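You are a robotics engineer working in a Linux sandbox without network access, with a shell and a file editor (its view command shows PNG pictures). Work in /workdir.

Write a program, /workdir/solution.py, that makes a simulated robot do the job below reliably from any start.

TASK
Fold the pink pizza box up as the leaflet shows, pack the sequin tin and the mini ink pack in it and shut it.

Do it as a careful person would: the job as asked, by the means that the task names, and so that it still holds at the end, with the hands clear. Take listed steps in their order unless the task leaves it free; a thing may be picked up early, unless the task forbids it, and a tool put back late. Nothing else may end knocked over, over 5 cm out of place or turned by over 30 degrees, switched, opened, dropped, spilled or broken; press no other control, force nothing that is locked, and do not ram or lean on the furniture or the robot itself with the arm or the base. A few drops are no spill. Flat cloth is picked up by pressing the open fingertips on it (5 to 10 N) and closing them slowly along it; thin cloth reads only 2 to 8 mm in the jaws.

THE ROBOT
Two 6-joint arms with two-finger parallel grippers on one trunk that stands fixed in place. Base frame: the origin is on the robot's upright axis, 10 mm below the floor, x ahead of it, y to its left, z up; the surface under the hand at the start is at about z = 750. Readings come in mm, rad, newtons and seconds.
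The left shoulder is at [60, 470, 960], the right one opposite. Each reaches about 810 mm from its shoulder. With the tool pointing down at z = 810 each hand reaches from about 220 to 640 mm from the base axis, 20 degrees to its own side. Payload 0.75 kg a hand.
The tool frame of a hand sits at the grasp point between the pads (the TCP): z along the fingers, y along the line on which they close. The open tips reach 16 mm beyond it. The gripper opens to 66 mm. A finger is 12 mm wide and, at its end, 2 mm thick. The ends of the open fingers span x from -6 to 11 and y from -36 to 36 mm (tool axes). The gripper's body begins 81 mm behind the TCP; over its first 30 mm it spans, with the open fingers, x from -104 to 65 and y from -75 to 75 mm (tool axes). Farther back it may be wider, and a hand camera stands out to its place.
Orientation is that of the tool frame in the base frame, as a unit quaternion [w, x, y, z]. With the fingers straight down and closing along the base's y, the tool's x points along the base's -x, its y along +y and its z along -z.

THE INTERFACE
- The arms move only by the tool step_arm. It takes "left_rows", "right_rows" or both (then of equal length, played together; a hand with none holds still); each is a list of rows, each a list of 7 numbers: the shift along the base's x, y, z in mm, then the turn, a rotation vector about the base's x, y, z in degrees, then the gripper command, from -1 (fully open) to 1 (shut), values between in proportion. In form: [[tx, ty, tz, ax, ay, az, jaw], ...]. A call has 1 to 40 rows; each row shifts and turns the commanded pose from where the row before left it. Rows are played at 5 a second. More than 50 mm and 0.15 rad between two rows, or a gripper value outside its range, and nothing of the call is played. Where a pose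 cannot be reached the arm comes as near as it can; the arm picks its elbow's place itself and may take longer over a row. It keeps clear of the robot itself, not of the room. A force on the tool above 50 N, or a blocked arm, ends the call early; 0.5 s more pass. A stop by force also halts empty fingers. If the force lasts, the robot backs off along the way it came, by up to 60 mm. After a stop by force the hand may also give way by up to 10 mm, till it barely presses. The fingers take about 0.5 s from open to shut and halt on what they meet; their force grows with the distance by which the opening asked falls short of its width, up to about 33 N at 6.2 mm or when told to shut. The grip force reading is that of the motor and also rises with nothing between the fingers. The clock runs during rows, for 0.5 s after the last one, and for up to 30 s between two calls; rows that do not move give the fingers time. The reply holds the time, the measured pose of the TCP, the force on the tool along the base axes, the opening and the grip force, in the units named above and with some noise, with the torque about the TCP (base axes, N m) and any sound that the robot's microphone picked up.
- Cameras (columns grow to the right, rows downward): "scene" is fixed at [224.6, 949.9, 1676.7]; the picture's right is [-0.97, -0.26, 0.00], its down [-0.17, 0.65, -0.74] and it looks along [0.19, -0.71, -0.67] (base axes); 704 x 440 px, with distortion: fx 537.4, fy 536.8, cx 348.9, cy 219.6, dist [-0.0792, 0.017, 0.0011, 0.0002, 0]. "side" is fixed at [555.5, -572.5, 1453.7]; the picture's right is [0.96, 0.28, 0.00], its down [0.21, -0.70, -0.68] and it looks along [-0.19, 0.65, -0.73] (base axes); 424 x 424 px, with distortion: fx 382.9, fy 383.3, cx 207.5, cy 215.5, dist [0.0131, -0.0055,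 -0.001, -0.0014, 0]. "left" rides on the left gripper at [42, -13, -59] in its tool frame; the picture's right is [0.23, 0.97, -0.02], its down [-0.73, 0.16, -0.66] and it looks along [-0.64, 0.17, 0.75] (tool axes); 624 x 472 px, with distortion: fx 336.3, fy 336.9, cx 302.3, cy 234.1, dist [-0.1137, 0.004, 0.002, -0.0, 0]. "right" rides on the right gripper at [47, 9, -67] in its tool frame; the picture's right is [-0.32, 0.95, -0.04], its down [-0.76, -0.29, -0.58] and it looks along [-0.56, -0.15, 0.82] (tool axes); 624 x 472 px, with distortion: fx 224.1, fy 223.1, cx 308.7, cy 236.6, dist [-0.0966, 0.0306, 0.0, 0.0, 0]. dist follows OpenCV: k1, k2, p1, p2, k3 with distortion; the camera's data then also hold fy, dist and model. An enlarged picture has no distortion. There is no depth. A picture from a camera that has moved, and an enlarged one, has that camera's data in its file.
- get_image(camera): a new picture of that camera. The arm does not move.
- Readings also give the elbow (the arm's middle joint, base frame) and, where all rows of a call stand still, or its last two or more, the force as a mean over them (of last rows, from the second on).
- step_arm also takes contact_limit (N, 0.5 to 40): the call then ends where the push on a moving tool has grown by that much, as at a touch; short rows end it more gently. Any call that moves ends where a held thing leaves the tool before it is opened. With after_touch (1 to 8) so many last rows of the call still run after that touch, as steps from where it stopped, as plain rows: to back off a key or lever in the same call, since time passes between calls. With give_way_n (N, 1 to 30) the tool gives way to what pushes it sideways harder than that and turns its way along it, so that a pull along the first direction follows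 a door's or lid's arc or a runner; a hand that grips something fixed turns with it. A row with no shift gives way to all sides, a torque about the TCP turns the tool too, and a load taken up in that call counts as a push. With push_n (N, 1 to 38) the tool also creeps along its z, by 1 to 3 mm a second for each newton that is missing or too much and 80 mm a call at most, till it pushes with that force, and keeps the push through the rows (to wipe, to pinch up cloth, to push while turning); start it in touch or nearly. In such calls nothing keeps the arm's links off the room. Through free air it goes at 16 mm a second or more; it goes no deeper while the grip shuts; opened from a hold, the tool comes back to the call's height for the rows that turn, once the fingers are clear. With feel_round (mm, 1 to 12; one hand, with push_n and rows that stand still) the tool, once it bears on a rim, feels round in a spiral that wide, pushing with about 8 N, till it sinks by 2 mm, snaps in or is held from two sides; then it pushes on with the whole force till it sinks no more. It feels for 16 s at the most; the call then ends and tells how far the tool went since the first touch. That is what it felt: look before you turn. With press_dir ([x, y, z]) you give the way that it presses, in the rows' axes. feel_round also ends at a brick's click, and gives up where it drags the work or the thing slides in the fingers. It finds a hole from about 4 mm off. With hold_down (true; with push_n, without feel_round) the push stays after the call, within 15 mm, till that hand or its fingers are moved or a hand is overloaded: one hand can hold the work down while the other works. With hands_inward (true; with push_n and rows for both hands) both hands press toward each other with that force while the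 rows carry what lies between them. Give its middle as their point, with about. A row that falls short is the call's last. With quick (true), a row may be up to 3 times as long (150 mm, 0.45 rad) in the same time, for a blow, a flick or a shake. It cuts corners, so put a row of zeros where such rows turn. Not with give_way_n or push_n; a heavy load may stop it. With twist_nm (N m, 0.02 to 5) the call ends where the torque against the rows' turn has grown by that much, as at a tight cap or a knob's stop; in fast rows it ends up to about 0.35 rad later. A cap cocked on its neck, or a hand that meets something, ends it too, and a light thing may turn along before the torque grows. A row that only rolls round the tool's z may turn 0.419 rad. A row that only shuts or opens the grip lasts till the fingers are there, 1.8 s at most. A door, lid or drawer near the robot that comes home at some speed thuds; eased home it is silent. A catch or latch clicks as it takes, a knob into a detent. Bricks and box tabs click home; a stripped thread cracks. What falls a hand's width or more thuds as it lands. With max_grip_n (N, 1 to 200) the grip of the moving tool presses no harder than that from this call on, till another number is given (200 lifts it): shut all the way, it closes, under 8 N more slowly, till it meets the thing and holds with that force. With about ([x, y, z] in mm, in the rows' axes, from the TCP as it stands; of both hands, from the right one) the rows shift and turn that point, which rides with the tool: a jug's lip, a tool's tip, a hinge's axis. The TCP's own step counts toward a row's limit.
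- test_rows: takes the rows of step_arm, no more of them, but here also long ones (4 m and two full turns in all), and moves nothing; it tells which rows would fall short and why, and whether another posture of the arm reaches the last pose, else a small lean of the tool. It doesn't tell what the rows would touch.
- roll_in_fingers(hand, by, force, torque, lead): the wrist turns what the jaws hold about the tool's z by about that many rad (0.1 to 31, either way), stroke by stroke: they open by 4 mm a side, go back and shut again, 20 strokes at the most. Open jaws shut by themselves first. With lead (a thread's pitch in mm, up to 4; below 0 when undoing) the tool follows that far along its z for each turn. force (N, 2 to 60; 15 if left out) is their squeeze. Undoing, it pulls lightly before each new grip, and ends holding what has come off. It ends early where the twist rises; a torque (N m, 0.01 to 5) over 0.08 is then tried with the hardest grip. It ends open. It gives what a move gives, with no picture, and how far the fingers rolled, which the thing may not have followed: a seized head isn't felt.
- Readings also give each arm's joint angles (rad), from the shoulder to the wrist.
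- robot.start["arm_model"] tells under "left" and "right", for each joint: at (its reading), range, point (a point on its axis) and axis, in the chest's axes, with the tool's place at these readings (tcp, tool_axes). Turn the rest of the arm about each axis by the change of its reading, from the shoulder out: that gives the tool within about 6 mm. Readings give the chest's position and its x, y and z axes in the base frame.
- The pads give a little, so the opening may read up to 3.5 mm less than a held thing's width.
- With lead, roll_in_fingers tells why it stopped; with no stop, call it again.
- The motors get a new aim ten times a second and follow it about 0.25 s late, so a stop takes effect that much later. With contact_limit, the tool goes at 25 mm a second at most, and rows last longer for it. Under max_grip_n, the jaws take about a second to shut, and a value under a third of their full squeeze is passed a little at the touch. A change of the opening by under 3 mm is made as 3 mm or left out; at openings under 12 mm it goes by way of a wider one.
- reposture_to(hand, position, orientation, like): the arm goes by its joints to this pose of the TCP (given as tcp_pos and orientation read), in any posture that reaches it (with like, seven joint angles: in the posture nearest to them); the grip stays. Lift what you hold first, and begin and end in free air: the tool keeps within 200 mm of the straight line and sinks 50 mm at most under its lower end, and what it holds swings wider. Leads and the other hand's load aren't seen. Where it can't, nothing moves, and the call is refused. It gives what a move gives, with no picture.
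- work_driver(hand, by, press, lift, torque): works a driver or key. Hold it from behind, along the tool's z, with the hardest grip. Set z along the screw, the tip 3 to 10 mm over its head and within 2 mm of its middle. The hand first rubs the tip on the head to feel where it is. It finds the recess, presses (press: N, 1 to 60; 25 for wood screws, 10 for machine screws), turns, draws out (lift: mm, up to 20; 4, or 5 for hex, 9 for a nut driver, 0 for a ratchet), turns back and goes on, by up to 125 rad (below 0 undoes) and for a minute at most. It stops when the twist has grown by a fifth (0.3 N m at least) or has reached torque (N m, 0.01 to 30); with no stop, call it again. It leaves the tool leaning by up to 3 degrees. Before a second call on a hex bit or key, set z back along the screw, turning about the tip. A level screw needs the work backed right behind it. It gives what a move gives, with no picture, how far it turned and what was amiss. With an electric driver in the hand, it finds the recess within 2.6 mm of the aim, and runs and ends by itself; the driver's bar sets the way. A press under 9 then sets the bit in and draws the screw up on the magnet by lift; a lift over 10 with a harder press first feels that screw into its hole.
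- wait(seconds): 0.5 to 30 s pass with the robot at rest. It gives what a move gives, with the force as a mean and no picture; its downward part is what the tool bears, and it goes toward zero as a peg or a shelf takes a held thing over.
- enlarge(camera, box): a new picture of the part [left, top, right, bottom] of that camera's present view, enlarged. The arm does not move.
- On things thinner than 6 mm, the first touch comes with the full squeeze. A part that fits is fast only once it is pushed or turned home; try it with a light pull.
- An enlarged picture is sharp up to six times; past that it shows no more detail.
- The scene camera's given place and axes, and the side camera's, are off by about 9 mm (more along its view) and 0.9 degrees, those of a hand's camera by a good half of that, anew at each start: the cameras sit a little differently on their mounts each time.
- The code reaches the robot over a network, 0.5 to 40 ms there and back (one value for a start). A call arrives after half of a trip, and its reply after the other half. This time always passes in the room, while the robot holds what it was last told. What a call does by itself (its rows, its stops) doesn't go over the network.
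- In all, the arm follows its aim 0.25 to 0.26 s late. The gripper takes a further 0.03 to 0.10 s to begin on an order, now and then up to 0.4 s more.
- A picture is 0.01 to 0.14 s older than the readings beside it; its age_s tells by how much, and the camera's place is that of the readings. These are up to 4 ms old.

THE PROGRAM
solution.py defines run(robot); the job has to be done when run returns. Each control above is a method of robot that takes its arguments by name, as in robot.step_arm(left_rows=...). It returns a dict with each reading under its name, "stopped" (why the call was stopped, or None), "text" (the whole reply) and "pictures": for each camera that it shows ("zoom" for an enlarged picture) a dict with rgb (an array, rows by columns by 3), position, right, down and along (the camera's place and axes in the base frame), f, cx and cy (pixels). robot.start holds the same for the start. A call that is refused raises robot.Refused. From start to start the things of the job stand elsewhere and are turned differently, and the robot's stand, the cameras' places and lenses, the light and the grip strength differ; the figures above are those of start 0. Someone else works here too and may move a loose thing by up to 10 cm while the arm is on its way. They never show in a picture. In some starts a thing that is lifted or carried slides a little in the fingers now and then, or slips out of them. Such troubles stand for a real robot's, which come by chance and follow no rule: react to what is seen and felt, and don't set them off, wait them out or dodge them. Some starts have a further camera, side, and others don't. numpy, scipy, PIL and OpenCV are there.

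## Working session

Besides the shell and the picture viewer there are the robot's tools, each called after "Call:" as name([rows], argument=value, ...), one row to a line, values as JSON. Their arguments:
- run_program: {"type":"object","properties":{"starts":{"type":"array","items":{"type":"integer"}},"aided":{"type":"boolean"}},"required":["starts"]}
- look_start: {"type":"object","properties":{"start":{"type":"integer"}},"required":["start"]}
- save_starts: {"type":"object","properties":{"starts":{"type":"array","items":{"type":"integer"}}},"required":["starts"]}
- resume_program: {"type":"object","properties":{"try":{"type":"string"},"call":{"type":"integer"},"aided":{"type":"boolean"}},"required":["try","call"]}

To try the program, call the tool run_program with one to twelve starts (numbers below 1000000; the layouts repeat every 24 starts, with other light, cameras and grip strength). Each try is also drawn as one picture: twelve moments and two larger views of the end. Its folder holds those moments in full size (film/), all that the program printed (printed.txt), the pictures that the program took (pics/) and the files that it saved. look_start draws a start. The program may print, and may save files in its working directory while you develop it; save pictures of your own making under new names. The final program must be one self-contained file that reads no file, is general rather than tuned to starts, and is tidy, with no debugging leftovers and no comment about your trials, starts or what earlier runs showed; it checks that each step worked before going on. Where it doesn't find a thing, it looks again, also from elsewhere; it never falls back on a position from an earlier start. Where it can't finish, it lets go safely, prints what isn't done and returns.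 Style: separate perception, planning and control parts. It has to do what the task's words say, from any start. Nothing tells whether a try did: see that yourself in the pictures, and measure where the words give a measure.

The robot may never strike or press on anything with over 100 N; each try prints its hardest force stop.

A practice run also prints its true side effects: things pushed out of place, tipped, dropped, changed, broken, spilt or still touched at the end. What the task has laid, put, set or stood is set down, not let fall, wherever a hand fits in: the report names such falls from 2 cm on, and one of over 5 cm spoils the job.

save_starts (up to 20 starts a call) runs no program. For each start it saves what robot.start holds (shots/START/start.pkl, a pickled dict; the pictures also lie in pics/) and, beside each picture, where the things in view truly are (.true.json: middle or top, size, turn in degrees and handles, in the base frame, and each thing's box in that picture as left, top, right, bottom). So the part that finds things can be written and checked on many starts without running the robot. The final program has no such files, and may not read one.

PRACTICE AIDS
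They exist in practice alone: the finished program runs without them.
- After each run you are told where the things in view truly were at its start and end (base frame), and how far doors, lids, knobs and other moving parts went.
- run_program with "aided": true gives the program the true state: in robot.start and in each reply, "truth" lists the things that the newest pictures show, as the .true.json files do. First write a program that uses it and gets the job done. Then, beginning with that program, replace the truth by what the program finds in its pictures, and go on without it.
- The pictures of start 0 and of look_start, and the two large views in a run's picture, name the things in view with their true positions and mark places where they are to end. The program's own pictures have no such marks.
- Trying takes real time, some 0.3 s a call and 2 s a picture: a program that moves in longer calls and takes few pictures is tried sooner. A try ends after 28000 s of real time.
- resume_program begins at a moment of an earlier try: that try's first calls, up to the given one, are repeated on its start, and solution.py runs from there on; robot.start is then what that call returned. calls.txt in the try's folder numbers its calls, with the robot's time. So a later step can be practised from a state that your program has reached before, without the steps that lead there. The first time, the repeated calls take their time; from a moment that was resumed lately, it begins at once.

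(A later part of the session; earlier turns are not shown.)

```bash
cd /workdir && for s in 1 4 10 13 18 9; do echo "=== $s"; grep -E "pinch|half|peak|FAILED|Trying|LOST" runs/058_start$s/dev.txt | cut -c1-200; done; for s in runs/056_start*; do echo "=== $s"; grep -E "pinch|half|peak" $s/dev.txt | cut -c1-120; done
```

```text
=== 1
96 pinch e 4 3 -1 F30 w53.2/10 B 364 271 41 
97 half e 2 3 -1 F10 w48.0/0 B 361 270 42 RS5
112 pinch e 5 2 -1 F38 w50.4/13 B 358 267 41 
113 half e 6 3 -1 F20 w49.6/11 B 357 267 42 RS28
115 peak e 4 3 -0 F25 w47.6/5 B 355 265 42 RS49
183 pinch e 12 -2 -0 F41 w53.6/13 B 396 301 34 
184 half e 9 -2 -1 F32 w46.0/0 B 396 301 34 
199 pinch e 7 -3 -1 F40 w48.8/8 B 406 303 31 
200 half e 7 -3 -0 F36 w48.4/6 B 406 303 31 LS23
202 peak e 3 -2 -2 F24 w43.2/0 B 407 303 31 LS20
325 pinch e 4 -2 -0 F37 w51.2/12 B 366 278 4 RS82
326 half e 3 -2 0 F24 w50.8/10 B 366 279 4 WT6 IW18
328 peak e 2 -3 1 F22 w48.0/2 B 367 283 3 WT1 IW42 LFE96
=== 4
92 pinch e 5 -2 -1 F32 w51.6/6 B 411 105 24 
93 half e 3 -0 -2 F24 w48.2/0 B 413 105 25 
107 pinch e 8 -2 -1 F38 w52.0/8 B 420 109 25 
108 half e 3 -0 -1 F29 w49.6/0 B 425 111 26 LS22
122 pinch e 4 -2 -1 F38 w52.2/10 B 433 114 26 
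123 half e 3 -1 -1 F31 w51.6/7 B 435 114 26 LS27
125 peak e 0 1 -2 F24 w50.2/6 B 439 114 26 LS47
193 pinch e 3 3 -2 F36 w53.6/12 B 360 123 28 
194 half e 3 4 -2 F17 w52.8/11 B 359 123 28 RS25
196 peak e 1 3 -1 F21 w48.4/6 B 356 120 28 RS44
319 pinch e 1 1 -1 F32 w50.8/13 B 342 161 11 
320 half e -2 -1 -1 F21 w50.4/12 B 340 165 11 WT5 IW19
322 peak e -5 1 -2 F13 w45.8/0 B 334 170 13 WT-2 IW8 RS78
337 pinch e 1 1 -1 F29 w50.8/13 B 333 175 13 
338 half e -4 0 -1 F19 w50.0/11 B 332 180 13 WT2 IW29
340 peak e -3 1 1 F13 w48.8/6 B 332 181 13 IW47
=== 10
76 pinch e 2 2 -1 F31 w52.9/14 B 304 174 -6 
77 half e -1 4 -2 F18 w47.4/0 B 302 174 -6 
91 pinch e 2 3 -1 F38 w52.4/9 B 294 177 -7 
92 half e -1 5 -2 F19 w48.1/0 B 291 177 -7 
106 pinch e 2 3 -2 F34 w52.7/13 B 282 180 -8 
107 half e 1 4 -1 F20 w52.0/10 B 281 179 -7 RS24
109 peak e 2 4 -2 F21 w49.9/4 B 280 179 -7 RS44
182 pinch e -0 -2 -2 F28 w53.4/13 B 449 220 3 
183 half e 0 -2 -1 F29 w52.4/10 B 449 220 3 LS24
185 peak e -1 -2 -3 F25 w47.1/0 B 451 219 3 LS13
200 pinch e 0 -1 -2 F27 w51.3/10 B 459 220 3 
201 half e 0 -1 -1 F30 w50.4/6 B 459 220 3 LS37
203 peak e -1 -1 -2 F26 w49.0/5 B 460 220 3 LS59
342 pinch e 5 -3 -2 F41 w50.6/10 B 406 251 -6 
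343 half e 4 -5 -1 F22 w50.1/8 B 406 253 -6 WT5 IW19
345 peak e 4 -3 -1 F22 w45.3/0 B 406 255 -6 WT-2 IW8 LS78 LFE96
LOST 461 stopped in row 4 (right hand): the held thing left the tool; the commanded pose is now the measured one
LOST 531 stopped in row 4 (right hand): the held thing left the tool; the commanded pose is now the measured one
FAILED roll_inner_wall the inner wall does not click into its slots
=== 13
96 pinch e 3 2 0 F28 w53.6/7 B 328 217 5 
97 half e -2 3 0 F19 w53.0/6 B 324 218 6 RS24
99 peak e -0 2 0 F17 w50.2/4 B 324 216 6 RS44
156 pinch e 0 -4 -0 F26 w45.2/5 B 430 247 20 
157 half e -1 -2 -1 F22 w41.4/0 B 430 247 20 
185 pinch e -1 -5 0 F36 w45.6/5 B 439 244 18 
186 half e -2 -4 -2 F31 w40.8/0 B 439 243 18 
214 pinch e -1 -2 -1 F37 w45.2/5 B 437 245 21 
215 half e -2 -3 -2 F27 w41.2/0 B 436 246 21 
243 pinch e -2 -3 -0 F28 w46.2/6 B 437 248 21 
244 half e -2 -2 -2 F23 w41.8/0 B 436 248 21 
272 pinch e 1 -4 -0 F39 w45.8/6 B 434 249 22 
273 half e -1 -1 1 F34 w45.6/5 B 436 248 22 LS23
275 peak e -3 2 1 F26 w45.6/5 B 439 246 22 LS43
304 pinch e 2 -4 -0 F36 w45.6/6 B 435 246 21 t2 LS2
305 half e 0 -1 1 F34 w45.6/5 B 438 246 22 LS23
307 peak e -4 2 1 F26 w45.6/6 B 442 244 22 LS43
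335 pinch e 5 -2 -0 F37 w48.8/7 B 432 246 22 t2 LS2
336 half e 3 -2 -2 F31 w42.2/0 B 432 246 22 t2 
364 pinch e -1 -4 0 F35 w45.8/6 B 437 250 21 t2 LS2
365 half e -2 -3 -1 F28 w40.8/0 B 436 250 21 t2 
393 pinch e -1 -3 0 F29 w45.4/6 B 437 248 21 t1 LS1
394 half e -1 -3 -2 F23 w41.2/0 B 436 248 21 t1 
FAILED fold_side_walls the left side does not stay up
=== 18
102 pinch e 2 -2 0 F29 w46.2/10 B 486 192 26 
103 half e 1 -2 1 F28 w46.2/9 B 486 192 26 LS23
105 peak e -0 -1 1 F24 w46.2/9 B 487 191 27 LS43
148 pinch e 4 2 0 F26 w53.2/13 B 494 194 28 
149 half e 1 4 1 F22 w51.8/8 B 490 194 28 RS24
151 peak e 0 4 0 F15 w47.6/0 B 487 192 29 RS12
166 pinch e 5 2 1 F34 w51.0/9 B 484 185 28 
167 half e 2 3 1 F22 w49.3/4 B 481 185 28 RS36
169 peak e 0 3 1 F17 w47.6/0 B 479 184 28 RS56
Trying again: the left hand has no room for its work
Trying again: the left hand has no room for its work
Trying again: the left hand has no room for its work
Trying again: the left hand has no room for its work
Trying again: the left hand has no room for its work
Trying again: the left hand has no room for its work
Trying again: the left hand has no room for its work
FAILED fold_side_walls the right side does not stay up
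=== 9
FAILED survey the flat box was not found
=== runs/056_start1
104 pinch e 6 2 -1 F32 w56.8/11 B 356 264 33 
105 half e 6 3 0 F20 w55.6/8 B 356 264 33 RS26
107 peak e 3 3 -2 F17 w50.4/0 B 355 264 33 RS8
126 pinch e 6 3 -0 F30 w56.8/11 B 355 263 33 
127 half e 6 3 0 F21 w55.2/7 B 355 263 33 RS35
129 peak e 5 4 -1 F16 w50.8/0 B 352 260 34 RS22
273 pinch e 5 -2 0 F22 w56.4/8 B 398 302 35 
274 half e 6 -2 0 F25 w55.2/6 B 398 302 35 LS26
276 peak e 4 -1 -1 F19 w50.8/0 B 404 303 33 LS19
505 pinch e 4 -2 0 F31 w56.0/11 B 326 293 -7 
506 half e 4 -2 0 F21 w55.2/9 B 326 293 -7 WT12 IW14
508 peak e 2 -3 -0 F18 w51.6/1 B 326 296 -8 IW36 LFE102
=== runs/056_start13
108 pinch e 3 2 1 F28 w59.0/8 B 299 194 0 
109 half e -0 3 2 F18 w57.6/5 B 296 194 0 RS26
111 peak e -0 0 1 F19 w55.4/2 B 297 192 0 RS50
=== runs/056_start2
78 pinch e 3 2 -1 F24 w57.0/8 B 452 287 126 
79 half e 1 2 -1 F27 w51.6/0 B 452 287 126 
99 pinch e 3 4 -1 F30 w52.4/7 B 456 276 125 
100 half e 4 4 -2 F36 w51.6/4 B 456 276 125 RS25
102 peak e -0 1 -2 F25 w50.5/8 B 461 275 125 RS45
177 pinch e 6 -2 -0 F33 w52.4/9 B 460 256 -4 
178 half e 5 -2 -0 F35 w51.6/7 B 461 256 -3 LS25
180 peak e -1 -1 -1 F25 w50.0/6 B 468 254 -3 LS44
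313 pinch e 8 -3 1 F40 w56.7/8 B 439 247 -13 
314 half e 4 -5 1 F24 w53.5/2 B 440 250 -14 WT12 IW12
316 peak e 3 -5 -0 F22 w48.9/0 B 440 255 -14 WT-0 LS78 LFE97
=== runs/056_start3
76 pinch e 2 2 1 F30 w57.9/9 B 259 258 -9 
77 half e 1 3 0 F16 w56.0/3 B 256 259 -8 RS25
79 peak e -1 2 0 F18 w54.4/0 B 255 259 -8 RS48
186 pinch e 4 -2 -0 F27 w52.8/10 B 408 225 5 
187 half e 4 -2 -0 F32 w52.2/7 B 408 225 5 LS24
189 peak e 2 -1 -0 F24 w51.2/5 B 410 225 5 LS46
391 pinch e 4 -1 1 F34 w56.0/10 B 366 234 2 
392 half e 3 -2 1 F21 w55.4/8 B 366 235 2 WT12 IW13
394 peak e -1 -1 1 F20 w51.2/0 B 364 237 3 WT1 IW3
409 pinch e 3 -2 -0 F30 w56.0/10 B 366 239 4 
410 half e 2 -3 1 F21 w55.0/7 B 366 241 3 WT11 IW18
412 peak e 1 -3 1 F18 w53.1/4 B 366 241 3 WT8 IW44
=== runs/056_start4
98 pinch e 4 -2 -1 F28 w49.6/10 B 399 80 27 
99 half e 5 -1 -2 F24 w49.6/10 B 400 80 27 LS22
101 peak e 2 -0 -2 F18 w48.8/7 B 404 81 26 LS43
156 pinch e 5 4 -1 F28 w57.8/9 B 361 101 28 
157 half e 5 4 -1 F20 w56.6/5 B 361 100 28 RS27
159 peak e 1 3 -1 F16 w54.6/0 B 359 98 29 RS50
282 pinch e 4 -3 0 F31 w55.6/9 B 350 180 -5 
283 half e 1 -4 -0 F19 w55.0/6 B 351 183 -5 WT12 IW13
285 peak e -0 -2 -1 F16 w50.4/0 B 353 192 -5 WT-3 IW8 LFE97
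300 pinch e 2 -2 -1 F28 w54.2/9 B 354 197 -4 WT1
301 half e -0 -2 -1 F18 w53.0/5 B 355 199 -5 WT6 IW32
303 peak e -0 1 -1 F17 w51.0/0 B 356 199 -4 WT13 IW48
=== runs/056_start6
112 pinch e 4 3 -2 F29 w57.8/10 B 365 159 46 
113 half e 4 4 -2 F20 w56.6/7 B 364 159 46 RS26
115 peak e 2 3 -2 F17 w53.6/0 B 364 158 46 RS16
170 pinch e 4 -2 -3 F22 w57.8/9 B 440 179 3 
171 half e 3 -3 -2 F28 w56.2/4 B 439 179 3 LS26
173 peak e 0 -1 -2 F22 w54.7/0 B 442 178 3 LS49
296 pinch e 2 -3 -3 F31 w55.5/9 B 389 199 -7 
297 half e -1 -5 -2 F19 w54.7/7 B 388 203 -7 WT12 IW13
299 peak e -0 -4 -2 F16 w51.3/0 B 388 204 -7 WT0 IW4 LFE101
314 pinch e 1 -4 -3 F24 w55.5/10 B 391 210 -7 
315 half e -0 -5 -2 F20 w54.7/7 B 390 212 -7 WT10 IW18
317 peak e -1 -3 -2 F16 w52.1/0 B 387 216 -5 WT13 IW36
=== runs/056_start7
92 pinch e 2 2 -2 F29 w57.4/9 B 306 76 12 
93 half e 0 4 -1 F20 w56.6/6 B 304 77 12 RS25
95 peak e -0 3 -2 F16 w53.5/0 B 304 76 12 RS7
110 pinch e 2 1 -1 F31 w56.8/9 B 298 72 11 
111 half e -1 4 -0 F19 w55.4/5 B 295 73 11 RS32
113 peak e -1 2 -2 F16 w53.5/0 B 295 72 11 RS55
260 pinch e 4 -3 -2 F26 w57.4/10 B 453 220 5 
261 half e 2 -3 -1 F25 w56.3/7 B 454 220 5 LS26
263 peak e -1 0 -1 F21 w53.8/0 B 458 217 5 LS12
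310 pinch e 2 -3 -1 F25 w56.6/10 B 447 221 4 
311 half e 2 -3 -1 F23 w54.3/3 B 447 221 4 LS41
313 peak e -1 -0 -2 F19 w52.6/0 B 451 219 4 LS17
448 pinch e 0 -1 -2 F31 w55.2/8 B 398 221 0 
449 half e -2 -2 -1 F19 w54.3/7 B 397 224 0 WT12 IW12
451 peak e -1 -0 -2 F15 w51.0/0 B 397 224 0 WT0 IW5
466 pinch e 2 -2 -2 F32 w55.4/8 B 399 228 1 
467 half e -1 -4 -1 F19 w54.6/6 B 398 232 1 WT10 IW20
469 peak e -1 -3 -2 F17 w51.5/1 B 398 232 1 WT15 IW36 LS78 LFE99
=== runs/056_start8
130 pinch e 4 -2 0 F23 w52.5/9 B 461 215 -35 
131 half e 4 -1 -0 F29 w51.8/7 B 461 215 -35 LS24
133 peak e 2 -1 -1 F25 w50.8/9 B 463 214 -35 LS46
241 pinch e 4 2 1 F32 w58.0/9 B 390 259 4 
242 half e 2 3 1 F20 w56.5/5 B 388 259 4 RS27
244 peak e -0 3 0 F18 w54.8/0 B 388 258 5 RS50
355 pinch e 2 -2 0 F28 w56.0/10 B 394 258 3 
356 half e 1 -3 1 F21 w55.2/8 B 393 260 3 WT12 IW13
358 peak e -1 -3 -0 F16 w50.8/0 B 392 267 3 WT-2 LS78 LFE95
```

```bash
cd /workdir/dev && cat tips.py calls.py pics.py hooks.py lib.py common.py | cut -c1-260
```

```text
"""tips.py hand names RUN:a-b ...: calibrated tip position in the true box frame"""
from common import *
from d_planning import *
import re
hand,names=sys.argv[1:3]
ab=lambda n:''.join(w[0] for w in n.replace('pink pizza box ','').split()).upper()
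for arg in sys.argv[3:]:
    run,*rgs=arg.split(':'); d=glob.glob(f'/workdir/runs/{run}')[0]; print('==',run)
    L=pickle.load(open(d+'/log.pkl','rb')); N=[n for n in pickle.load(open(d+'/notes.pkl','rb')) if n[0]=='look']
    m=re.search(r"^RESUME ?= ?\(.*, ?(\d+)\)",open(d+'/solution.py').read(),re.M); n0=int(m.group(1)) if m else 0
    TT=[];T={}
    for n,k,r in L:
        T={**T,**{ab(t['name']):t for t in r.get('truth',[])}}; TT.append(T)
    note=N[0]; cal=Calibration(note[7]); b=TT[note[2]-1]['PPB']; fix=np.array([note[6]['x']-b['centre'][0],note[6]['y']-b['centre'][1]]); z=note[6]['z']
    for rg in rgs:
        a,b=(list(map(int,rg.split('-')))*2)[:2]
        for i in range(a,b+1):
            n,k,r=L[i-n0]; T=TT[i-n0]
            if hand+'_force' not in r or (n=='step_arm' and hand+'_rows' not in k): continue
            B=shift(*(T['PPB']['centre'][:2]+fix),z)@turn(Z,T['PPB']['yaw'])
            H=inv(B)@cal.hand(hand,read_joints(r,hand)); w=r[hand+'_grip_width']
            f=lambda v,p=0:' '.join('%.*f'%(p,x) for x in v)
            print(i,'tips',f(apply(H,-w/2*Y),1),'|',f(apply(H,w/2*Y),1) if w>1 else '','F',f(B[:3,:3].T@r[hand+'_force']),'g%.0f'%r[hand+'_grip_force'],' '.join('%s%.0f'%(x,T[x]['now']) for x in names.split(',')),'t%d'%T['PPB']['tilt'], r.get('heard',''))
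    del L
"""calls.py RUN hand names a-b c-d: per call readings"""
import sys,pickle,glob,numpy as np
run,hand,names=sys.argv[1:4]
log=pickle.load(open(glob.glob(f'/workdir/runs/{run}/log.pkl')[0],'rb'))
ab=lambda n:''.join(w[0] for w in n.replace('pink pizza box ','').split()).upper()
for rg in sys.argv[4:]:
    a,b=map(int,rg.split('-'))
    for i in range(a,b+1):
        n,k,r=log[i]
        if hand+'_force' not in r: continue
        T={ab(t['name']):t for t in r.get('truth',[])}
        rows=k.get(hand+'_rows')
        print(i,n[:4],rows and (len(rows),round(33*(1-rows[-1][6]),1)),'w',r[hand+'_grip_width'],r[hand+'_grip_force'],'p',r[hand+'_tcp_pos'],'F',np.round(r[hand+'_force']),[T[x]['now'] for x in names.split(',') if x in T],T.get('PPB',{}).get('centre'),T.get('
    print()
"""pics.py cols width RUN:a-b ... : pictures of these calls -> dev/a.png"""
import sys,pickle,glob,cv2,numpy as np
c,w=int(sys.argv[1]),int(sys.argv[2]);h=w*3//4;ims=[]
for arg in sys.argv[3:]:
    run,*rgs=arg.split(':'); d=glob.glob(f'/workdir/runs/{run}')[0]
    log=pickle.load(open(d+'/log.pkl','rb'))
    import re; m=re.search(r"^RESUME ?= ?\(.*, ?(\d+)\)",open(d+'/solution.py').read(),re.M); n0=int(m.group(1)) if m else 0
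    for rg in rgs:
        a,b=(list(map(int,rg.split('-')))*2)[:2]
        for i in range(a,b+1):
            n,k,r=log[i-n0]
            if n not in('enlarge','get_image'): continue
            im=list(r['pictures'].values())[0]['rgb'][:,:,::-1]
            s=min(w/im.shape[1],h/im.shape[0]); im=cv2.resize(im,None,fx=s,fy=s,interpolation=cv2.INTER_AREA)[:h,:w]
            o=np.zeros((h,w,3),np.uint8);o[:im.shape[0],:im.shape[1]]=im; cv2.putText(o,f"{run} {i} {k['camera']}",(3,14),0,.5,(0,255,255));ims.append(o)
    del log
while len(ims)%c: ims.append(ims[0]*0)
cv2.imwrite('/workdir/dev/a.png',np.vstack([np.hstack(ims[i:i+c]) for i in range(0,len(ims),c)]))

# ---------------- dev hooks (never part of the final program)
import pickle, glob, time, sys, traceback, builtins
np.set_printoptions(precision=1, suppress=True, linewidth=220)
RESUME = None; STOP = 99; FIX = False; LOUD = False
def print(*a):
    with open('dev.txt', 'a') as f: builtins.print(*a, file=f)
    if LOUD: builtins.print(*a)
def f0(a): return ' '.join('%.0f' % x for x in np.ravel(a))
def f1(a): return ' '.join('%.1f' % x for x in np.ravel(a))
def ab(n): return ''.join(w[0] for w in n.split()).upper()
class Tap:
    def __init__(s, robot):
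        s._r = robot; s.start = robot.start; s.Refused = robot.Refused; s.log = [('start', {}, robot.start)]; s.n0 = 0; s.T = {}; s.upd(robot.start); s.notes = []
    def upd(s, r):
        for t in r.get('truth', []): s.T[t['name'].replace('pink pizza box ', '')] = t
    @property
    def n(s): return s.n0 + len(s.log) - 1
    def __getattr__(s, n):
        def f(**k):
            r = getattr(s._r, n)(**k); s.log.append((n, k, r)); s.upd(r)
            for key in r:
                if not key.startswith(('left_', 'right_', 'chest', 'time', 'text', 'stopped', 'truth', 'pictures', 'taken', 'stops')) and 'allow a turn' not in key and n != 'enlarge': print(s.n, key, r[key])
            return r
        return f
TAP = None
def true_box(z):
    b = TAP.T['pink pizza box']
    return Box({'x': b['centre'][0], 'y': b['centre'][1], 'z': z, 'yaw': b['yaw'], **{n: TAP.T[n]['now'] for n in HINGES if n in TAP.T}})
LAST = {}
def truth_line():
    if 'pink pizza box' not in TAP.T: return ''
    b = TAP.T['pink pizza box']; new = {n: TAP.T[n]['now'] for n in HINGES if n in TAP.T and abs(TAP.T[n]['now'] - LAST.get(n, 0)) > 2.5}; LAST.update(new)
    return 'B ' + f0([*b['centre'][:2], b['yaw']]) + (' t%d' % b['tilt'] if b['tilt'] else '') + ' ' + ' '.join(f"{ab(n)}{a:.0f}" for n, a in new.items())
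def show(rig, h, tag='', B=np.eye(4)):
    M, C = rig.where(h), rig.target(h)
    print(TAP.n, tag, 'e', f0(B[:3, :3].T @ (M[:3, 3] - C[:3, 3])), 'F%.0f' % np.linalg.norm(rig.reply[h + '_force']), 'w%.1f/%.0f' % (rig.width(h), rig.squeeze(h)), truth_line())
class _P(pickle.Pickler):
    def persistent_id(s, o):
        for n in ('TAP', 'TIN', 'INK_PACK'):
            if o is globals()[n]: return n
        if isinstance(o, type) and globals().get(o.__name__) is o and o.__module__ == __name__: return o.__name__
class _U(pickle.Unpickler):
    def persistent_load(s, p): return globals()[p]
def save(state, tag=''):
    for v in state[0].eyes.wide.values(): v.logs = v.pink = v.light = v.robot = v.rgb = None
    with open(f'state{TAP.n}.pkl', 'wb') as f: _P(f).dump((state, TAP.T))
    print('[%d %s]' % (TAP.n, tag))
def load():
    state, T = _U(open(glob.glob(f'/workdir/runs/{RESUME[0]}/state{RESUME[1]}.pkl')[0], 'rb')).load()
    TAP.n0 = RESUME[1]; TAP.T = {**T, **TAP.T}
    return state
def run(robot):
    global TAP
    TAP = Tap(robot)
    try: main(TAP)
    except Exception: print(traceback.format_exc()); builtins.print(traceback.format_exc()[-200:])
    finally: pickle.dump(TAP.log, open('log.pkl', 'wb')); _P(open('notes.pkl', 'wb')).dump(TAP.notes)
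def truth_mapped(job):
    t = true_box(job.box['z']); T = job.fix @ t.frame
    return t.but({'x': T[0, 3], 'y': T[1, 3], 'yaw': bearing(T[:3, 0])})
_look, _find, _room = Job.look, Job.find_items, Workspace.plan_room
def dev_look(job):
    before, expected, n0, t0 = job.box, dict(job.expected), len(TAP.log), time.process_time()
    try: _look(job)
    except Trouble as e: print('LOOKFAIL', e)
    if 'pink pizza box' not in TAP.T: return
    t = truth_mapped(job); d = {k: wrap(job.box[k] - t[k]) for k in ('x', 'y', 'yaw', *HINGES)}
    TAP.notes.append(('look', n0, len(TAP.log), before.values, expected, set(job.loose), t.values, job.eyes.calibration.errors, job.eyes.pink_levels))
    if t['wall top'] > 75: d['wall top'] = d['inner wall'] = 0
    if t['lid'] > 85: d.update(dict.fromkeys(hanging_on(['lid'])[1:], 0))
    bad = max(abs(d['x']), abs(d['y'])) > 5 or max(abs(d[n]) for n in HINGES) > 12
    print(TAP.n, ' look q%.2f %.0fs' % (job.share, time.process_time() - t0), truth_line(), '| err', ' '.join('%s%+.0f' % (ab(k) if k in HINGES else k, v) for k, v in d.items() if abs(v) > (4 if k in HINGES else 2)), 'BAD' * bool(bad))
    if bad and FIX: job.box = t
def dev_find(job, items, near):
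    _find(job, items, near)
    if not hasattr(job, 'fix') and 'pink pizza box' in TAP.T: job.fix = shift(*(job.box.frame[:3, 3] - TAP.T['pink pizza box']['centre']))
    for it in items:
        b, t = job.space.things[it], TAP.T.get(it.name)
        if t: print(TAP.n, ' item', ab(it.name), np.round(it.last, 2).tolist(), 'err', f1(b.top - job.fix[:3, 3] - [*t['centre'][:2], t['foot_top_z'][1]]), 'w%.1f' % (b.size[1] - t['size'][1]), 'in box', f0(apply(inv(job.box.frame), b.top)))
def dev_room(space, box, steps):
    m = _room(space, box, steps)
    if m: print('  move to', f0([m[0][k] for k in ('x', 'y', 'yaw')]))
    else:
        ms = [space.box_margins(box, np.eye(4)[None])[0]] + [space.choose(*st)[1] for st in steps]
        if min(ms) < 5: print('  margins', f0(ms))
    return m
Job.look, Job.find_items, Workspace.plan_room = dev_look, dev_find, dev_room
def snap(job, cam='scene', r=90, at=(0, 0, 30)):
    job.eyes.close_up(cam, apply(job.box.frame, [at]), r)
STAGES = ['survey', 'fold_side_walls', 'fold_ears', 'raise_front_wall', 'roll_inner_wall', 'fold_back_wall', 'fold_lid', 'pack TIN', 'pack INK_PACK', 'shut']
def after(job, i): pass
def main(robot):
    job, first = load() if RESUME else (Job(robot), 0)
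    for i in range(first, min(len(STAGES), STOP + 1)):
        name, *args = STAGES[i].split()
        try: getattr(job, name)(*[globals()[a] for a in args])
        except Trouble as e:
            print('FAILED', name, e); builtins.print('FAILED', name, e); return
        after(job, i); save((job, i + 1), STAGES[i] + ' done')
    builtins.print('DONE')
import json,glob,pickle,numpy as np
def truth(s):
    T={}
    for f in sorted(glob.glob(f'/workdir/shots/{s}/pics/*.true.json')):
        for t in json.load(open(f))['things']: T[t['name']]=t
    return T
def start(s): return pickle.load(open(f'/workdir/shots/{s}/start.pkl','rb'))
import sys; sys.path.append('/workdir/src')
np.set_printoptions(precision=2,suppress=True,linewidth=200)
def loadlog(n): return pickle.load(open(sorted(glob.glob(f'/workdir/runs/{n}')or glob.glob(f'/workdir/runs/{n}*'))[-1]+'/log.pkl','rb'))
```

```bash
cd /workdir/dev && python3 tips.py left RS,LS 058_start2:74-80:91-97:108-114 058_start8:90-96:155-161 058_start18:98-107 058_start13:152-158:268-277 058_start10:75-78:105-111
```

```text
== 058_start2
74 tips 140.0 1.5 6.5 | 87.5 1.0 13.2 F -3 -2 4 g0 RS-0 LS-0 t0 
75 tips 139.9 2.0 -1.5 | 86.3 0.3 -0.0 F -5 -8 20 g1 RS-0 LS0 t0 
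76 tips 137.1 1.7 -1.5 | 86.3 0.1 -0.0 F -6 -6 22 g1 RS0 LS-0 t0 
77 tips 133.7 2.0 -1.4 | 85.9 0.5 -0.1 F -7 -7 23 g3 RS0 LS-0 t0 
78 tips 132.3 2.0 -1.4 | 87.3 0.5 -0.1 F -6 -5 23 g5 RS-0 LS-0 t0 
79 tips 124.6 1.1 15.6 | 86.3 0.1 0.9 F 8 6 20 g0 RS0 LS-0 t0 
80 tips 150.9 2.2 50.3 | 90.0 0.4 49.9 F -8 -6 -4 g0 RS-0 LS-0 t0 
91 tips 143.5 -2.5 5.5 | 91.0 -2.7 12.0 F -3 -2 4 g0 RS-0 LS-0 t0 
92 tips 141.9 0.6 -1.8 | 88.0 -1.2 0.0 F -2 -4 26 g3 RS-0 LS-0 t0 
93 tips 137.7 -0.2 -1.7 | 87.6 -1.9 0.0 F -2 -2 27 g2 RS0 LS-0 t0 
94 tips 135.6 -0.8 -1.7 | 88.2 -2.4 -0.1 F -2 -2 31 g3 RS0 LS-0 t0 
95 tips 132.2 -0.6 -1.6 | 87.9 -2.1 -0.1 F -3 -2 32 g4 RS0 LS-0 t0 
96 tips 124.5 -0.9 15.7 | 87.1 -1.9 0.9 F 10 7 26 g0 RS-0 LS-0 t0 
97 tips 150.1 -1.7 51.3 | 88.8 -3.7 50.7 F -8 -6 -4 g0 RS0 LS-0 t0 
108 tips 139.6 -0.2 5.9 | 87.1 -0.0 12.4 F -3 -2 4 g0 RS0 LS-0 t0 
109 tips 139.6 1.9 -0.8 | 85.2 -0.3 0.2 F -7 -7 27 g2 RS0 LS-0 t0 
110 tips 136.0 -0.4 -0.8 | 85.2 -1.4 0.2 F -7 -6 30 g3 RS0 LS-0 t0 
111 tips 132.7 -0.7 -0.8 | 85.5 -1.6 0.2 F -7 -4 30 g3 RS0 LS-0 t0 
112 tips 130.9 0.4 -0.8 | 84.7 -0.5 0.2 F -3 -3 30 g7 RS0 LS-0 t0 
113 tips 123.6 1.4 15.8 | 84.5 0.2 0.8 F 7 7 25 g0 RS0 LS-0 t0 
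114 tips 148.7 0.8 50.8 | 86.9 -1.3 50.4 F -8 -6 -4 g0 RS0 LS-0 t0 
== 058_start8
90 tips -141.4 -3.1 7.3 | -88.8 -2.2 14.1 F 2 1 4 g0 RS0 LS0 t0 
91 tips -144.5 -1.3 -1.5 | -90.7 -2.2 -0.2 F 2 -1 24 g3 RS0 LS-0 t0 
92 tips -140.8 -2.5 -1.1 | -89.8 -2.7 0.2 F -0 -0 23 g4 RS0 LS-0 t0 
93 tips -136.6 -2.2 -1.1 | -89.6 -2.3 0.1 F 3 0 25 g4 RS0 LS-0 t0 
94 tips -134.4 -4.1 -1.0 | -89.9 -3.5 0.1 F 4 -0 23 g5 RS0 LS-0 t0 
95 tips -128.4 -4.6 16.2 | -89.2 -3.9 1.2 F -10 1 20 g0 RS0 LS-0 t0 
96 tips -150.1 -1.5 51.8 | -89.1 -2.4 51.6 F 10 -1 -5 g0 RS0 LS-0 t0 
155 tips -141.5 -3.2 5.1 | -89.0 -2.8 11.9 F 2 0 4 g0 RS0 LS0 t0 
156 tips -143.5 -2.4 -1.4 | -89.5 -3.5 0.2 F -0 -0 30 g3 RS0 LS-0 t0 
157 tips -139.8 -3.7 -1.4 | -89.6 -4.2 0.1 F -0 0 28 g4 RS0 LS0 t0 
158 tips -136.7 -3.3 -1.3 | -89.2 -4.0 0.1 F 0 0 26 g4 RS0 LS-0 t0 
159 tips -134.1 -2.8 -1.0 | -89.1 -3.5 0.4 F 2 0 27 g5 RS0 LS0 t0 
160 tips -127.7 -2.7 16.3 | -89.1 -3.2 1.1 F -13 -1 27 g0 RS0 LS-0 t0 
161 tips -137.3 -2.4 21.9 | -91.5 -4.2 3.2 F 2 0 -0 g0 RS0 LS-0 t0 
== 058_start18
98 tips -139.4 -0.8 5.5 | -86.9 -0.5 12.1 F 1 -4 3 g0 RS0 LS0 t0 
99 tips -139.8 0.4 -0.7 | -86.6 -0.8 0.7 F 2 -12 24 g0 RS0 LS0 t0 
100 tips -136.0 0.1 -0.7 | -86.4 -1.1 0.7 F 3 -13 26 g1 RS0 LS0 t0 
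101 tips -133.5 0.4 -0.7 | -86.5 -0.7 0.7 F 4 -12 26 g2 RS0 LS0 t0 
102 tips -132.1 0.0 -0.6 | -86.0 -1.1 0.6 F 2 -8 28 g10 RS0 LS0 t0 
103 tips -128.1 -0.1 19.8 | -85.1 -1.1 3.1 F -6 13 24 g9 RS0 LS23 t0 
104 tips -118.5 2.0 35.3 | -84.1 0.7 4.5 F -8 16 21 g9 RS0 LS43 t0 
105 tips -117.6 1.9 35.0 | -83.2 0.6 4.1 F -8 12 20 g9 RS0 LS43 t0 
106 tips -140.6 1.9 21.4 | -82.3 -0.6 3.6 F 5 -12 -5 g0 RS0 LS19 t0 
107 tips -147.5 2.2 53.3 | -86.5 -0.0 52.9 F 4 -12 -3 g0 RS0 LS19 t0 
== 058_start13
152 tips -141.7 -0.4 6.5 | -89.1 -0.1 12.9 F 2 -2 4 g0 RS80 LS1 t0 
153 tips -141.2 1.7 -1.2 | -88.4 1.0 0.3 F 1 -7 27 g0 RS80 LS0 t0 
154 tips -137.3 1.8 -1.2 | -88.1 1.1 0.4 F 3 -8 27 g1 RS80 LS0 t0 
155 tips -135.1 2.2 -1.2 | -88.3 1.6 0.4 F 3 -7 27 g1 RS80 LS0 t0 
156 tips -133.3 2.4 -1.3 | -88.1 1.8 0.2 F 4 -7 24 g5 RS80 LS-0 t0 
157 tips -126.9 0.9 16.4 | -88.2 0.6 1.8 F -4 7 21 g0 RS80 LS0 t0 
158 tips -153.2 3.9 49.5 | -91.9 2.2 49.1 F 4 -10 -4 g0 RS80 LS-0 t0 
268 tips -142.6 -1.2 6.6 | -89.2 -0.6 13.4 F 2 -2 4 g0 RS80 LS0 t0 
269 tips -140.4 2.2 -1.6 | -86.8 0.6 0.2 F -2 -5 33 g0 RS80 LS0 t0 
270 tips -136.4 2.8 -1.6 | -86.8 1.2 0.2 F -0 -6 36 g0 RS80 LS0 t0 
271 tips -133.9 2.7 -1.6 | -86.9 1.3 0.2 F -1 -2 37 g1 RS80 LS0 t0 
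272 tips -132.2 2.4 -1.5 | -86.5 1.0 0.2 F -1 -3 39 g6 RS80 LS0 t0 
273 tips -128.6 0.8 19.0 | -86.0 -0.1 3.0 F -7 11 32 g5 RS80 LS23 t0 
274 tips -119.2 1.0 34.4 | -84.7 0.0 4.6 F -7 7 24 g5 RS80 LS43 t0 
275 tips -119.4 0.7 34.5 | -84.9 -0.4 4.6 F -7 7 24 g5 RS80 LS43 t0 
276 tips -145.6 0.9 20.6 | -86.8 -0.0 2.9 F 6 -8 -3 g0 RS80 LS7 t0 
277 tips -152.9 -0.7 48.4 | -91.3 -1.1 47.9 F 4 -10 -4 g0 RS80 LS9 t0 
== 058_start10
75 tips 80.0 2.6 -1.3 | 133.1 3.7 -2.8 F 12 -6 28 g1 RS0 LS0 t0 
76 tips 80.6 2.0 -0.5 | 133.5 2.9 -1.8 F 10 -5 29 g14 RS0 LS0 t0 
77 tips 81.8 3.9 -0.1 | 126.0 4.9 16.7 F 12 -8 11 g0 RS0 LS0 t0 
78 tips 84.9 1.3 50.4 | 146.3 3.5 50.7 F -9 5 2 g0 RS0 LS0 t0 
105 tips 80.2 5.2 -1.2 | 133.2 6.9 -2.4 F 5 -1 34 g1 RS1 LS0 t0 
106 tips 80.0 5.5 -1.2 | 132.7 7.1 -2.4 F 5 -1 33 g13 RS1 LS0 t0 
107 tips 80.3 5.4 -0.6 | 128.8 6.2 18.1 F 12 -6 15 g10 RS24 LS0 t0 
108 tips 81.9 5.2 0.2 | 119.1 6.1 33.4 F 4 3 21 g4 RS44 LS0 t0 
109 tips 82.5 5.3 0.1 | 119.7 6.2 33.3 F 4 2 20 g4 RS44 LS0 t0 
110 tips 79.3 4.9 1.9 | 137.5 6.5 20.1 F -8 6 2 g0 RS22 LS0 t0 
111 tips 82.6 6.0 50.1 | 143.5 7.9 50.7 F -9 5 2 g0 RS22 LS0 t0 
```

```bash
cd /workdir && grep -n -A16 "def pinch" src_056/c_control.py; grep -n -A26 "^def plan_prying" src_056/d_planning.py; grep -n PRYING_STYLES src_056/d_planning.py | head -1; cd dev;  python3 tips.py left RS,LS 058_start1:94-98:181-184:197-203 058_start4:90-93:105-108 058_start10:89-92:180-186 056_start2:76-79:92-103 056_start4:92-102
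```

```text
205:    def pinch(self, hand, force):
206-        """Narrows the jaws till they squeeze with about this force. They cannot move by less than 3 mm."""
207-        arm = self.arms[hand]
208-        self.grip(hand, arm.jaw - 3.2)
209-        for _ in range(3):
210-            if self.squeeze(hand) > force - 1.5:
211-                break
212-            jaw = arm.jaw - (force - self.squeeze(hand)) / GRIP_STIFFNESS
213-            self.grip(hand, arm.jaw + 3.2)
214-            self.grip(hand, jaw)
215-
216-    def let_go(self, hand):
217-        """After a stop: opens, and backs out along the fingers and upward."""
218-        arm = self.arms[hand]
219-        with suppress(Trouble):
220-            self.move(hand, Way(shift(z=2) @ arm.target))
221-        with suppress(Trouble):
73:def plan_prying(hand, angle, start_tilt, push, tilt=42, inset=6):
74-    """One fingertip holds the card down at the crease; the other pinches the flap's edge and lifts it."""
75-    edge = hand.length * cos(angle)
76-    gap, x = edge + inset, -inset - 6
77-    held, outer_tip = gap - 1.2, hand.flip * gap / 2
78-
79-    def outer(x, z, tilt):
80-        return hand.at(x, z, tilt, gap / 2)
81-
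82-    def inner(x, z, tilt, width):
83-        return hand.at(x, z, tilt, -width / 2)
84-
85-    def lifting(tilts):
86-        return [Way(inner(x, TOP, t, held), push=push - max(0, t - 15) / 4, at=-outer_tip) for t in tilts]
87-
88-    ready = Way(outer(edge + 9, 6, -7), gap)
89-    meet = [Way(outer(edge + out, -TOP, t), push=6, at=outer_tip, speed=3, spin=1.5)
90-            for out, t in ((9, -7), (-4.5, -7), (-6, start_tilt))]
91-    meet += [Way(inner(x, TOP, start_tilt, gap), push=force, at=-0.8 * outer_tip) for force in (push / 2, push, push)]
92-    lift = lifting((*np.arange(start_tilt, 0.1, 0.3), 0.5, 1.4, *np.arange(3, 22, 1.5)))
93-    leave = [Way(inner(x, TOP + 1, tilt, held), gap + 5, 4, -outer_tip), Way(inner(x, 3, tilt * 0.4, held), spin=3)]
94-    away = [Way(inner(x + 4, 12, tilt * 0.4, held), gap + 5, speed=4), Way(inner(x + 4, 50, 0, held))]
95-    return [ready], meet, lift, lifting(np.arange(22, tilt + 0.1, 2)), leave, away
96-
97-
98-class Fork:
99-    """The jaws close on the two faces of a half-raised flap, which turns it in line with the fingers."""
10:PRYING_STYLES = [(-2.0, 22), (-2.6, 26), (-1.6, 26)]
== 058_start1
94 tips 89.6 -0.7 11.8 | 142.0 -1.3 5.6 F 2 -2 4 g0 RS0 LS0 t0 
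95 tips 79.4 2.9 -0.4 | 132.9 3.8 -2.0 F 8 -6 31 g1 RS0 LS0 t0 
96 tips 79.6 3.0 -0.4 | 132.7 3.8 -2.0 F 6 -2 29 g10 RS0 LS0 t0 
97 tips 81.9 1.1 0.7 | 126.8 1.1 17.8 F 6 -4 8 g0 RS5 LS0 t0 
98 tips 82.8 -3.9 50.7 | 143.5 -3.3 50.9 F -2 1 -6 g0 RS5 LS0 t0 
181 tips -142.9 -3.4 5.6 | -90.5 -4.0 12.1 F -0 -3 4 g0 RS78 LS1 t0 
182 tips -140.9 -1.3 -1.6 | -85.8 -1.7 -0.1 F -15 -5 37 g6 RS78 LS0 t0 
183 tips -139.1 -1.9 -1.6 | -85.5 -2.2 -0.1 F -13 -6 39 g13 RS78 LS0 t0 
184 tips -127.9 -1.0 17.0 | -85.0 -1.4 0.3 F -13 8 28 g0 RS78 LS0 t0 
197 tips -136.2 -0.7 -1.3 | -84.2 -1.1 -0.2 F -8 -5 35 g0 RS78 LS0 t0 
198 tips -132.8 -0.6 -1.3 | -83.6 -0.9 -0.2 F -7 -5 39 g0 RS78 LS0 t0 
199 tips -132.6 -0.5 -1.3 | -83.8 -1.0 -0.2 F -5 -7 39 g8 RS78 LS0 t0 
200 tips -128.3 -0.6 18.9 | -83.3 -0.8 1.1 F -14 11 31 g6 RS78 LS23 t0 
201 tips -118.4 -1.1 34.4 | -82.3 -1.4 2.1 F -16 13 27 g6 RS78 LS43 t0 
202 tips -113.6 -1.3 30.3 | -81.4 -1.0 1.5 F -10 7 21 g0 RS78 LS20 t0 
203 tips -132.8 -3.0 18.8 | -74.3 -1.6 0.8 F 5 -9 -5 g0 RS78 LS20 t0 
== 058_start4
90 tips -142.4 2.3 6.5 | -89.8 1.6 12.9 F 0 -2 3 g0 RS0 LS0 t0 
91 tips -135.6 2.4 -2.1 | -82.8 2.0 -0.5 F -2 -5 32 g0 RS0 LS0 t0 
92 tips -135.0 2.4 -2.1 | -83.4 1.9 -0.5 F -3 -3 32 g6 RS0 LS0 t0 
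93 tips -128.7 4.2 17.1 | -83.6 3.2 0.1 F -8 9 21 g0 RS0 LS0 t0 
105 tips -143.2 0.9 5.5 | -90.6 0.9 12.0 F 0 -3 3 g0 RS0 LS0 t0 
106 tips -135.4 2.7 -2.4 | -81.9 2.3 -0.8 F -5 -4 40 g2 RS0 LS0 t0 
107 tips -133.7 2.3 -2.4 | -81.8 1.9 -0.8 F -5 -2 37 g8 RS0 LS0 t0 
108 tips -129.3 2.8 18.0 | -82.9 2.0 0.5 F -8 9 26 g0 RS0 LS22 t0 
== 058_start10
89 tips 89.5 0.4 11.7 | 142.0 1.3 5.2 F 3 -1 4 g0 RS0 LS0 t0 
90 tips 80.1 1.9 -1.1 | 133.0 2.8 -2.9 F 12 -5 35 g0 RS0 LS0 t0 
91 tips 80.4 1.9 -0.7 | 132.8 2.8 -2.4 F 12 -5 35 g9 RS0 LS0 t0 
92 tips 81.2 4.0 -0.7 | 126.2 4.9 16.3 F 11 -6 14 g0 RS0 LS0 t0 
180 tips -143.5 -1.5 5.0 | -90.1 -1.2 11.4 F -1 2 4 g0 RS75 LS1 t0 
181 tips -133.5 -1.5 -2.3 | -79.0 -0.9 -0.9 F 7 -9 29 g2 RS75 LS1 t0 
182 tips -132.1 -1.4 -2.2 | -78.7 -0.8 -0.9 F 3 -4 28 g13 RS75 LS1 t0 
183 tips -127.9 -1.2 18.1 | -78.9 -0.7 -0.6 F -11 6 27 g10 RS75 LS24 t0 
184 tips -118.2 -1.9 31.5 | -83.3 -1.2 0.4 F -15 8 22 g0 RS75 LS15 t0 
185 tips -117.2 -0.7 31.1 | -82.0 -0.0 -0.1 F -12 7 21 g0 RS75 LS13 t0 
186 tips -138.8 -1.4 19.7 | -80.2 -0.6 2.0 F 10 -6 -6 g0 RS75 LS13 t0 
== 056_start2
76 tips 132.5 0.3 -2.0 | 75.5 -0.5 -0.5 F -3 -5 21 g5 RS0 LS0 t0 
77 tips 132.5 0.3 -2.0 | 75.5 -0.5 -0.5 F -4 -5 22 g5 RS0 LS0 t0 
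78 tips 132.5 0.3 -2.0 | 75.5 -0.5 -0.5 F -2 -5 23 g8 RS0 LS0 t0 
79 tips 123.4 -0.2 18.9 | 75.3 -0.6 0.2 F 10 6 24 g0 RS0 LS0 t0 
92 tips 138.5 -1.1 -2.3 | 79.6 -1.9 -0.3 F -3 -5 27 g2 RS0 LS0 t0 
93 tips 136.0 -0.1 -2.3 | 79.9 -1.0 -0.3 F -1 -3 30 g3 RS0 LS0 t0 
94 tips 138.5 0.0 -2.2 | 79.5 -0.8 -0.5 F 2 -1 38 g0 RS0 LS0 t0 
95 tips 134.0 -0.3 -2.2 | 79.7 -0.9 -0.4 F -5 -4 31 g3 RS0 LS0 t0 
96 tips 134.0 -0.3 -2.2 | 79.7 -0.9 -0.4 F -5 -4 29 g3 RS0 LS0 t0 
97 tips 132.7 -1.2 -2.2 | 80.0 -1.9 -0.5 F -1 -1 32 g5 RS0 LS0 t0 
98 tips 132.7 -1.2 -2.2 | 80.0 -1.9 -0.5 F -1 -1 31 g4 RS0 LS0 t0 
99 tips 132.3 -1.0 -2.2 | 79.9 -1.5 -0.4 F -1 -1 30 g7 RS0 LS0 t0 
100 tips 128.2 -1.2 18.8 | 80.2 -1.7 -0.1 F 14 10 31 g4 RS25 LS0 t0 
101 tips 117.3 -0.9 34.6 | 79.5 -1.3 0.7 F 15 8 23 g9 RS46 LS0 t0 
102 tips 117.2 -0.6 34.7 | 79.6 -1.1 1.0 F 11 6 22 g8 RS45 LS0 t0 
103 tips 140.8 0.5 19.9 | 80.1 -1.0 1.4 F -10 -6 -6 g0 RS23 LS0 t0 
== 056_start4
92 tips -135.6 4.9 -1.6 | -81.6 2.9 -0.1 F -4 4 30 g0 RS0 LS0 t0 
93 tips -139.2 4.4 -1.6 | -82.1 2.5 -0.1 F -4 -4 31 g0 RS0 LS0 t0 
94 tips -133.3 4.9 -1.6 | -82.6 3.2 -0.1 F -4 4 26 g0 RS0 LS0 t0 
95 tips -136.8 4.9 -1.6 | -82.5 3.1 -0.1 F -4 -0 29 g0 RS0 LS0 t0 
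96 tips -132.1 4.4 -1.6 | -82.3 2.8 -0.1 F -3 -2 27 g4 RS0 LS0 t0 
97 tips -134.7 4.5 -1.6 | -82.6 2.8 -0.2 F -3 -6 29 g0 RS0 LS0 t0 
98 tips -131.2 4.0 -1.6 | -81.6 2.5 -0.1 F -2 -6 27 g10 RS0 LS0 t0 
99 tips -129.4 3.8 18.2 | -83.0 2.1 0.6 F -5 10 22 g10 RS0 LS22 t0 
100 tips -119.3 3.5 33.9 | -82.6 2.0 1.8 F -7 9 14 g14 RS0 LS43 t0 
101 tips -119.8 1.9 34.2 | -83.2 1.0 1.8 F -5 8 16 g7 RS0 LS43 t0 
102 tips -143.3 1.5 23.1 | -83.2 -0.4 4.8 F 4 -14 -5 g0 RS0 LS21 t0 
```

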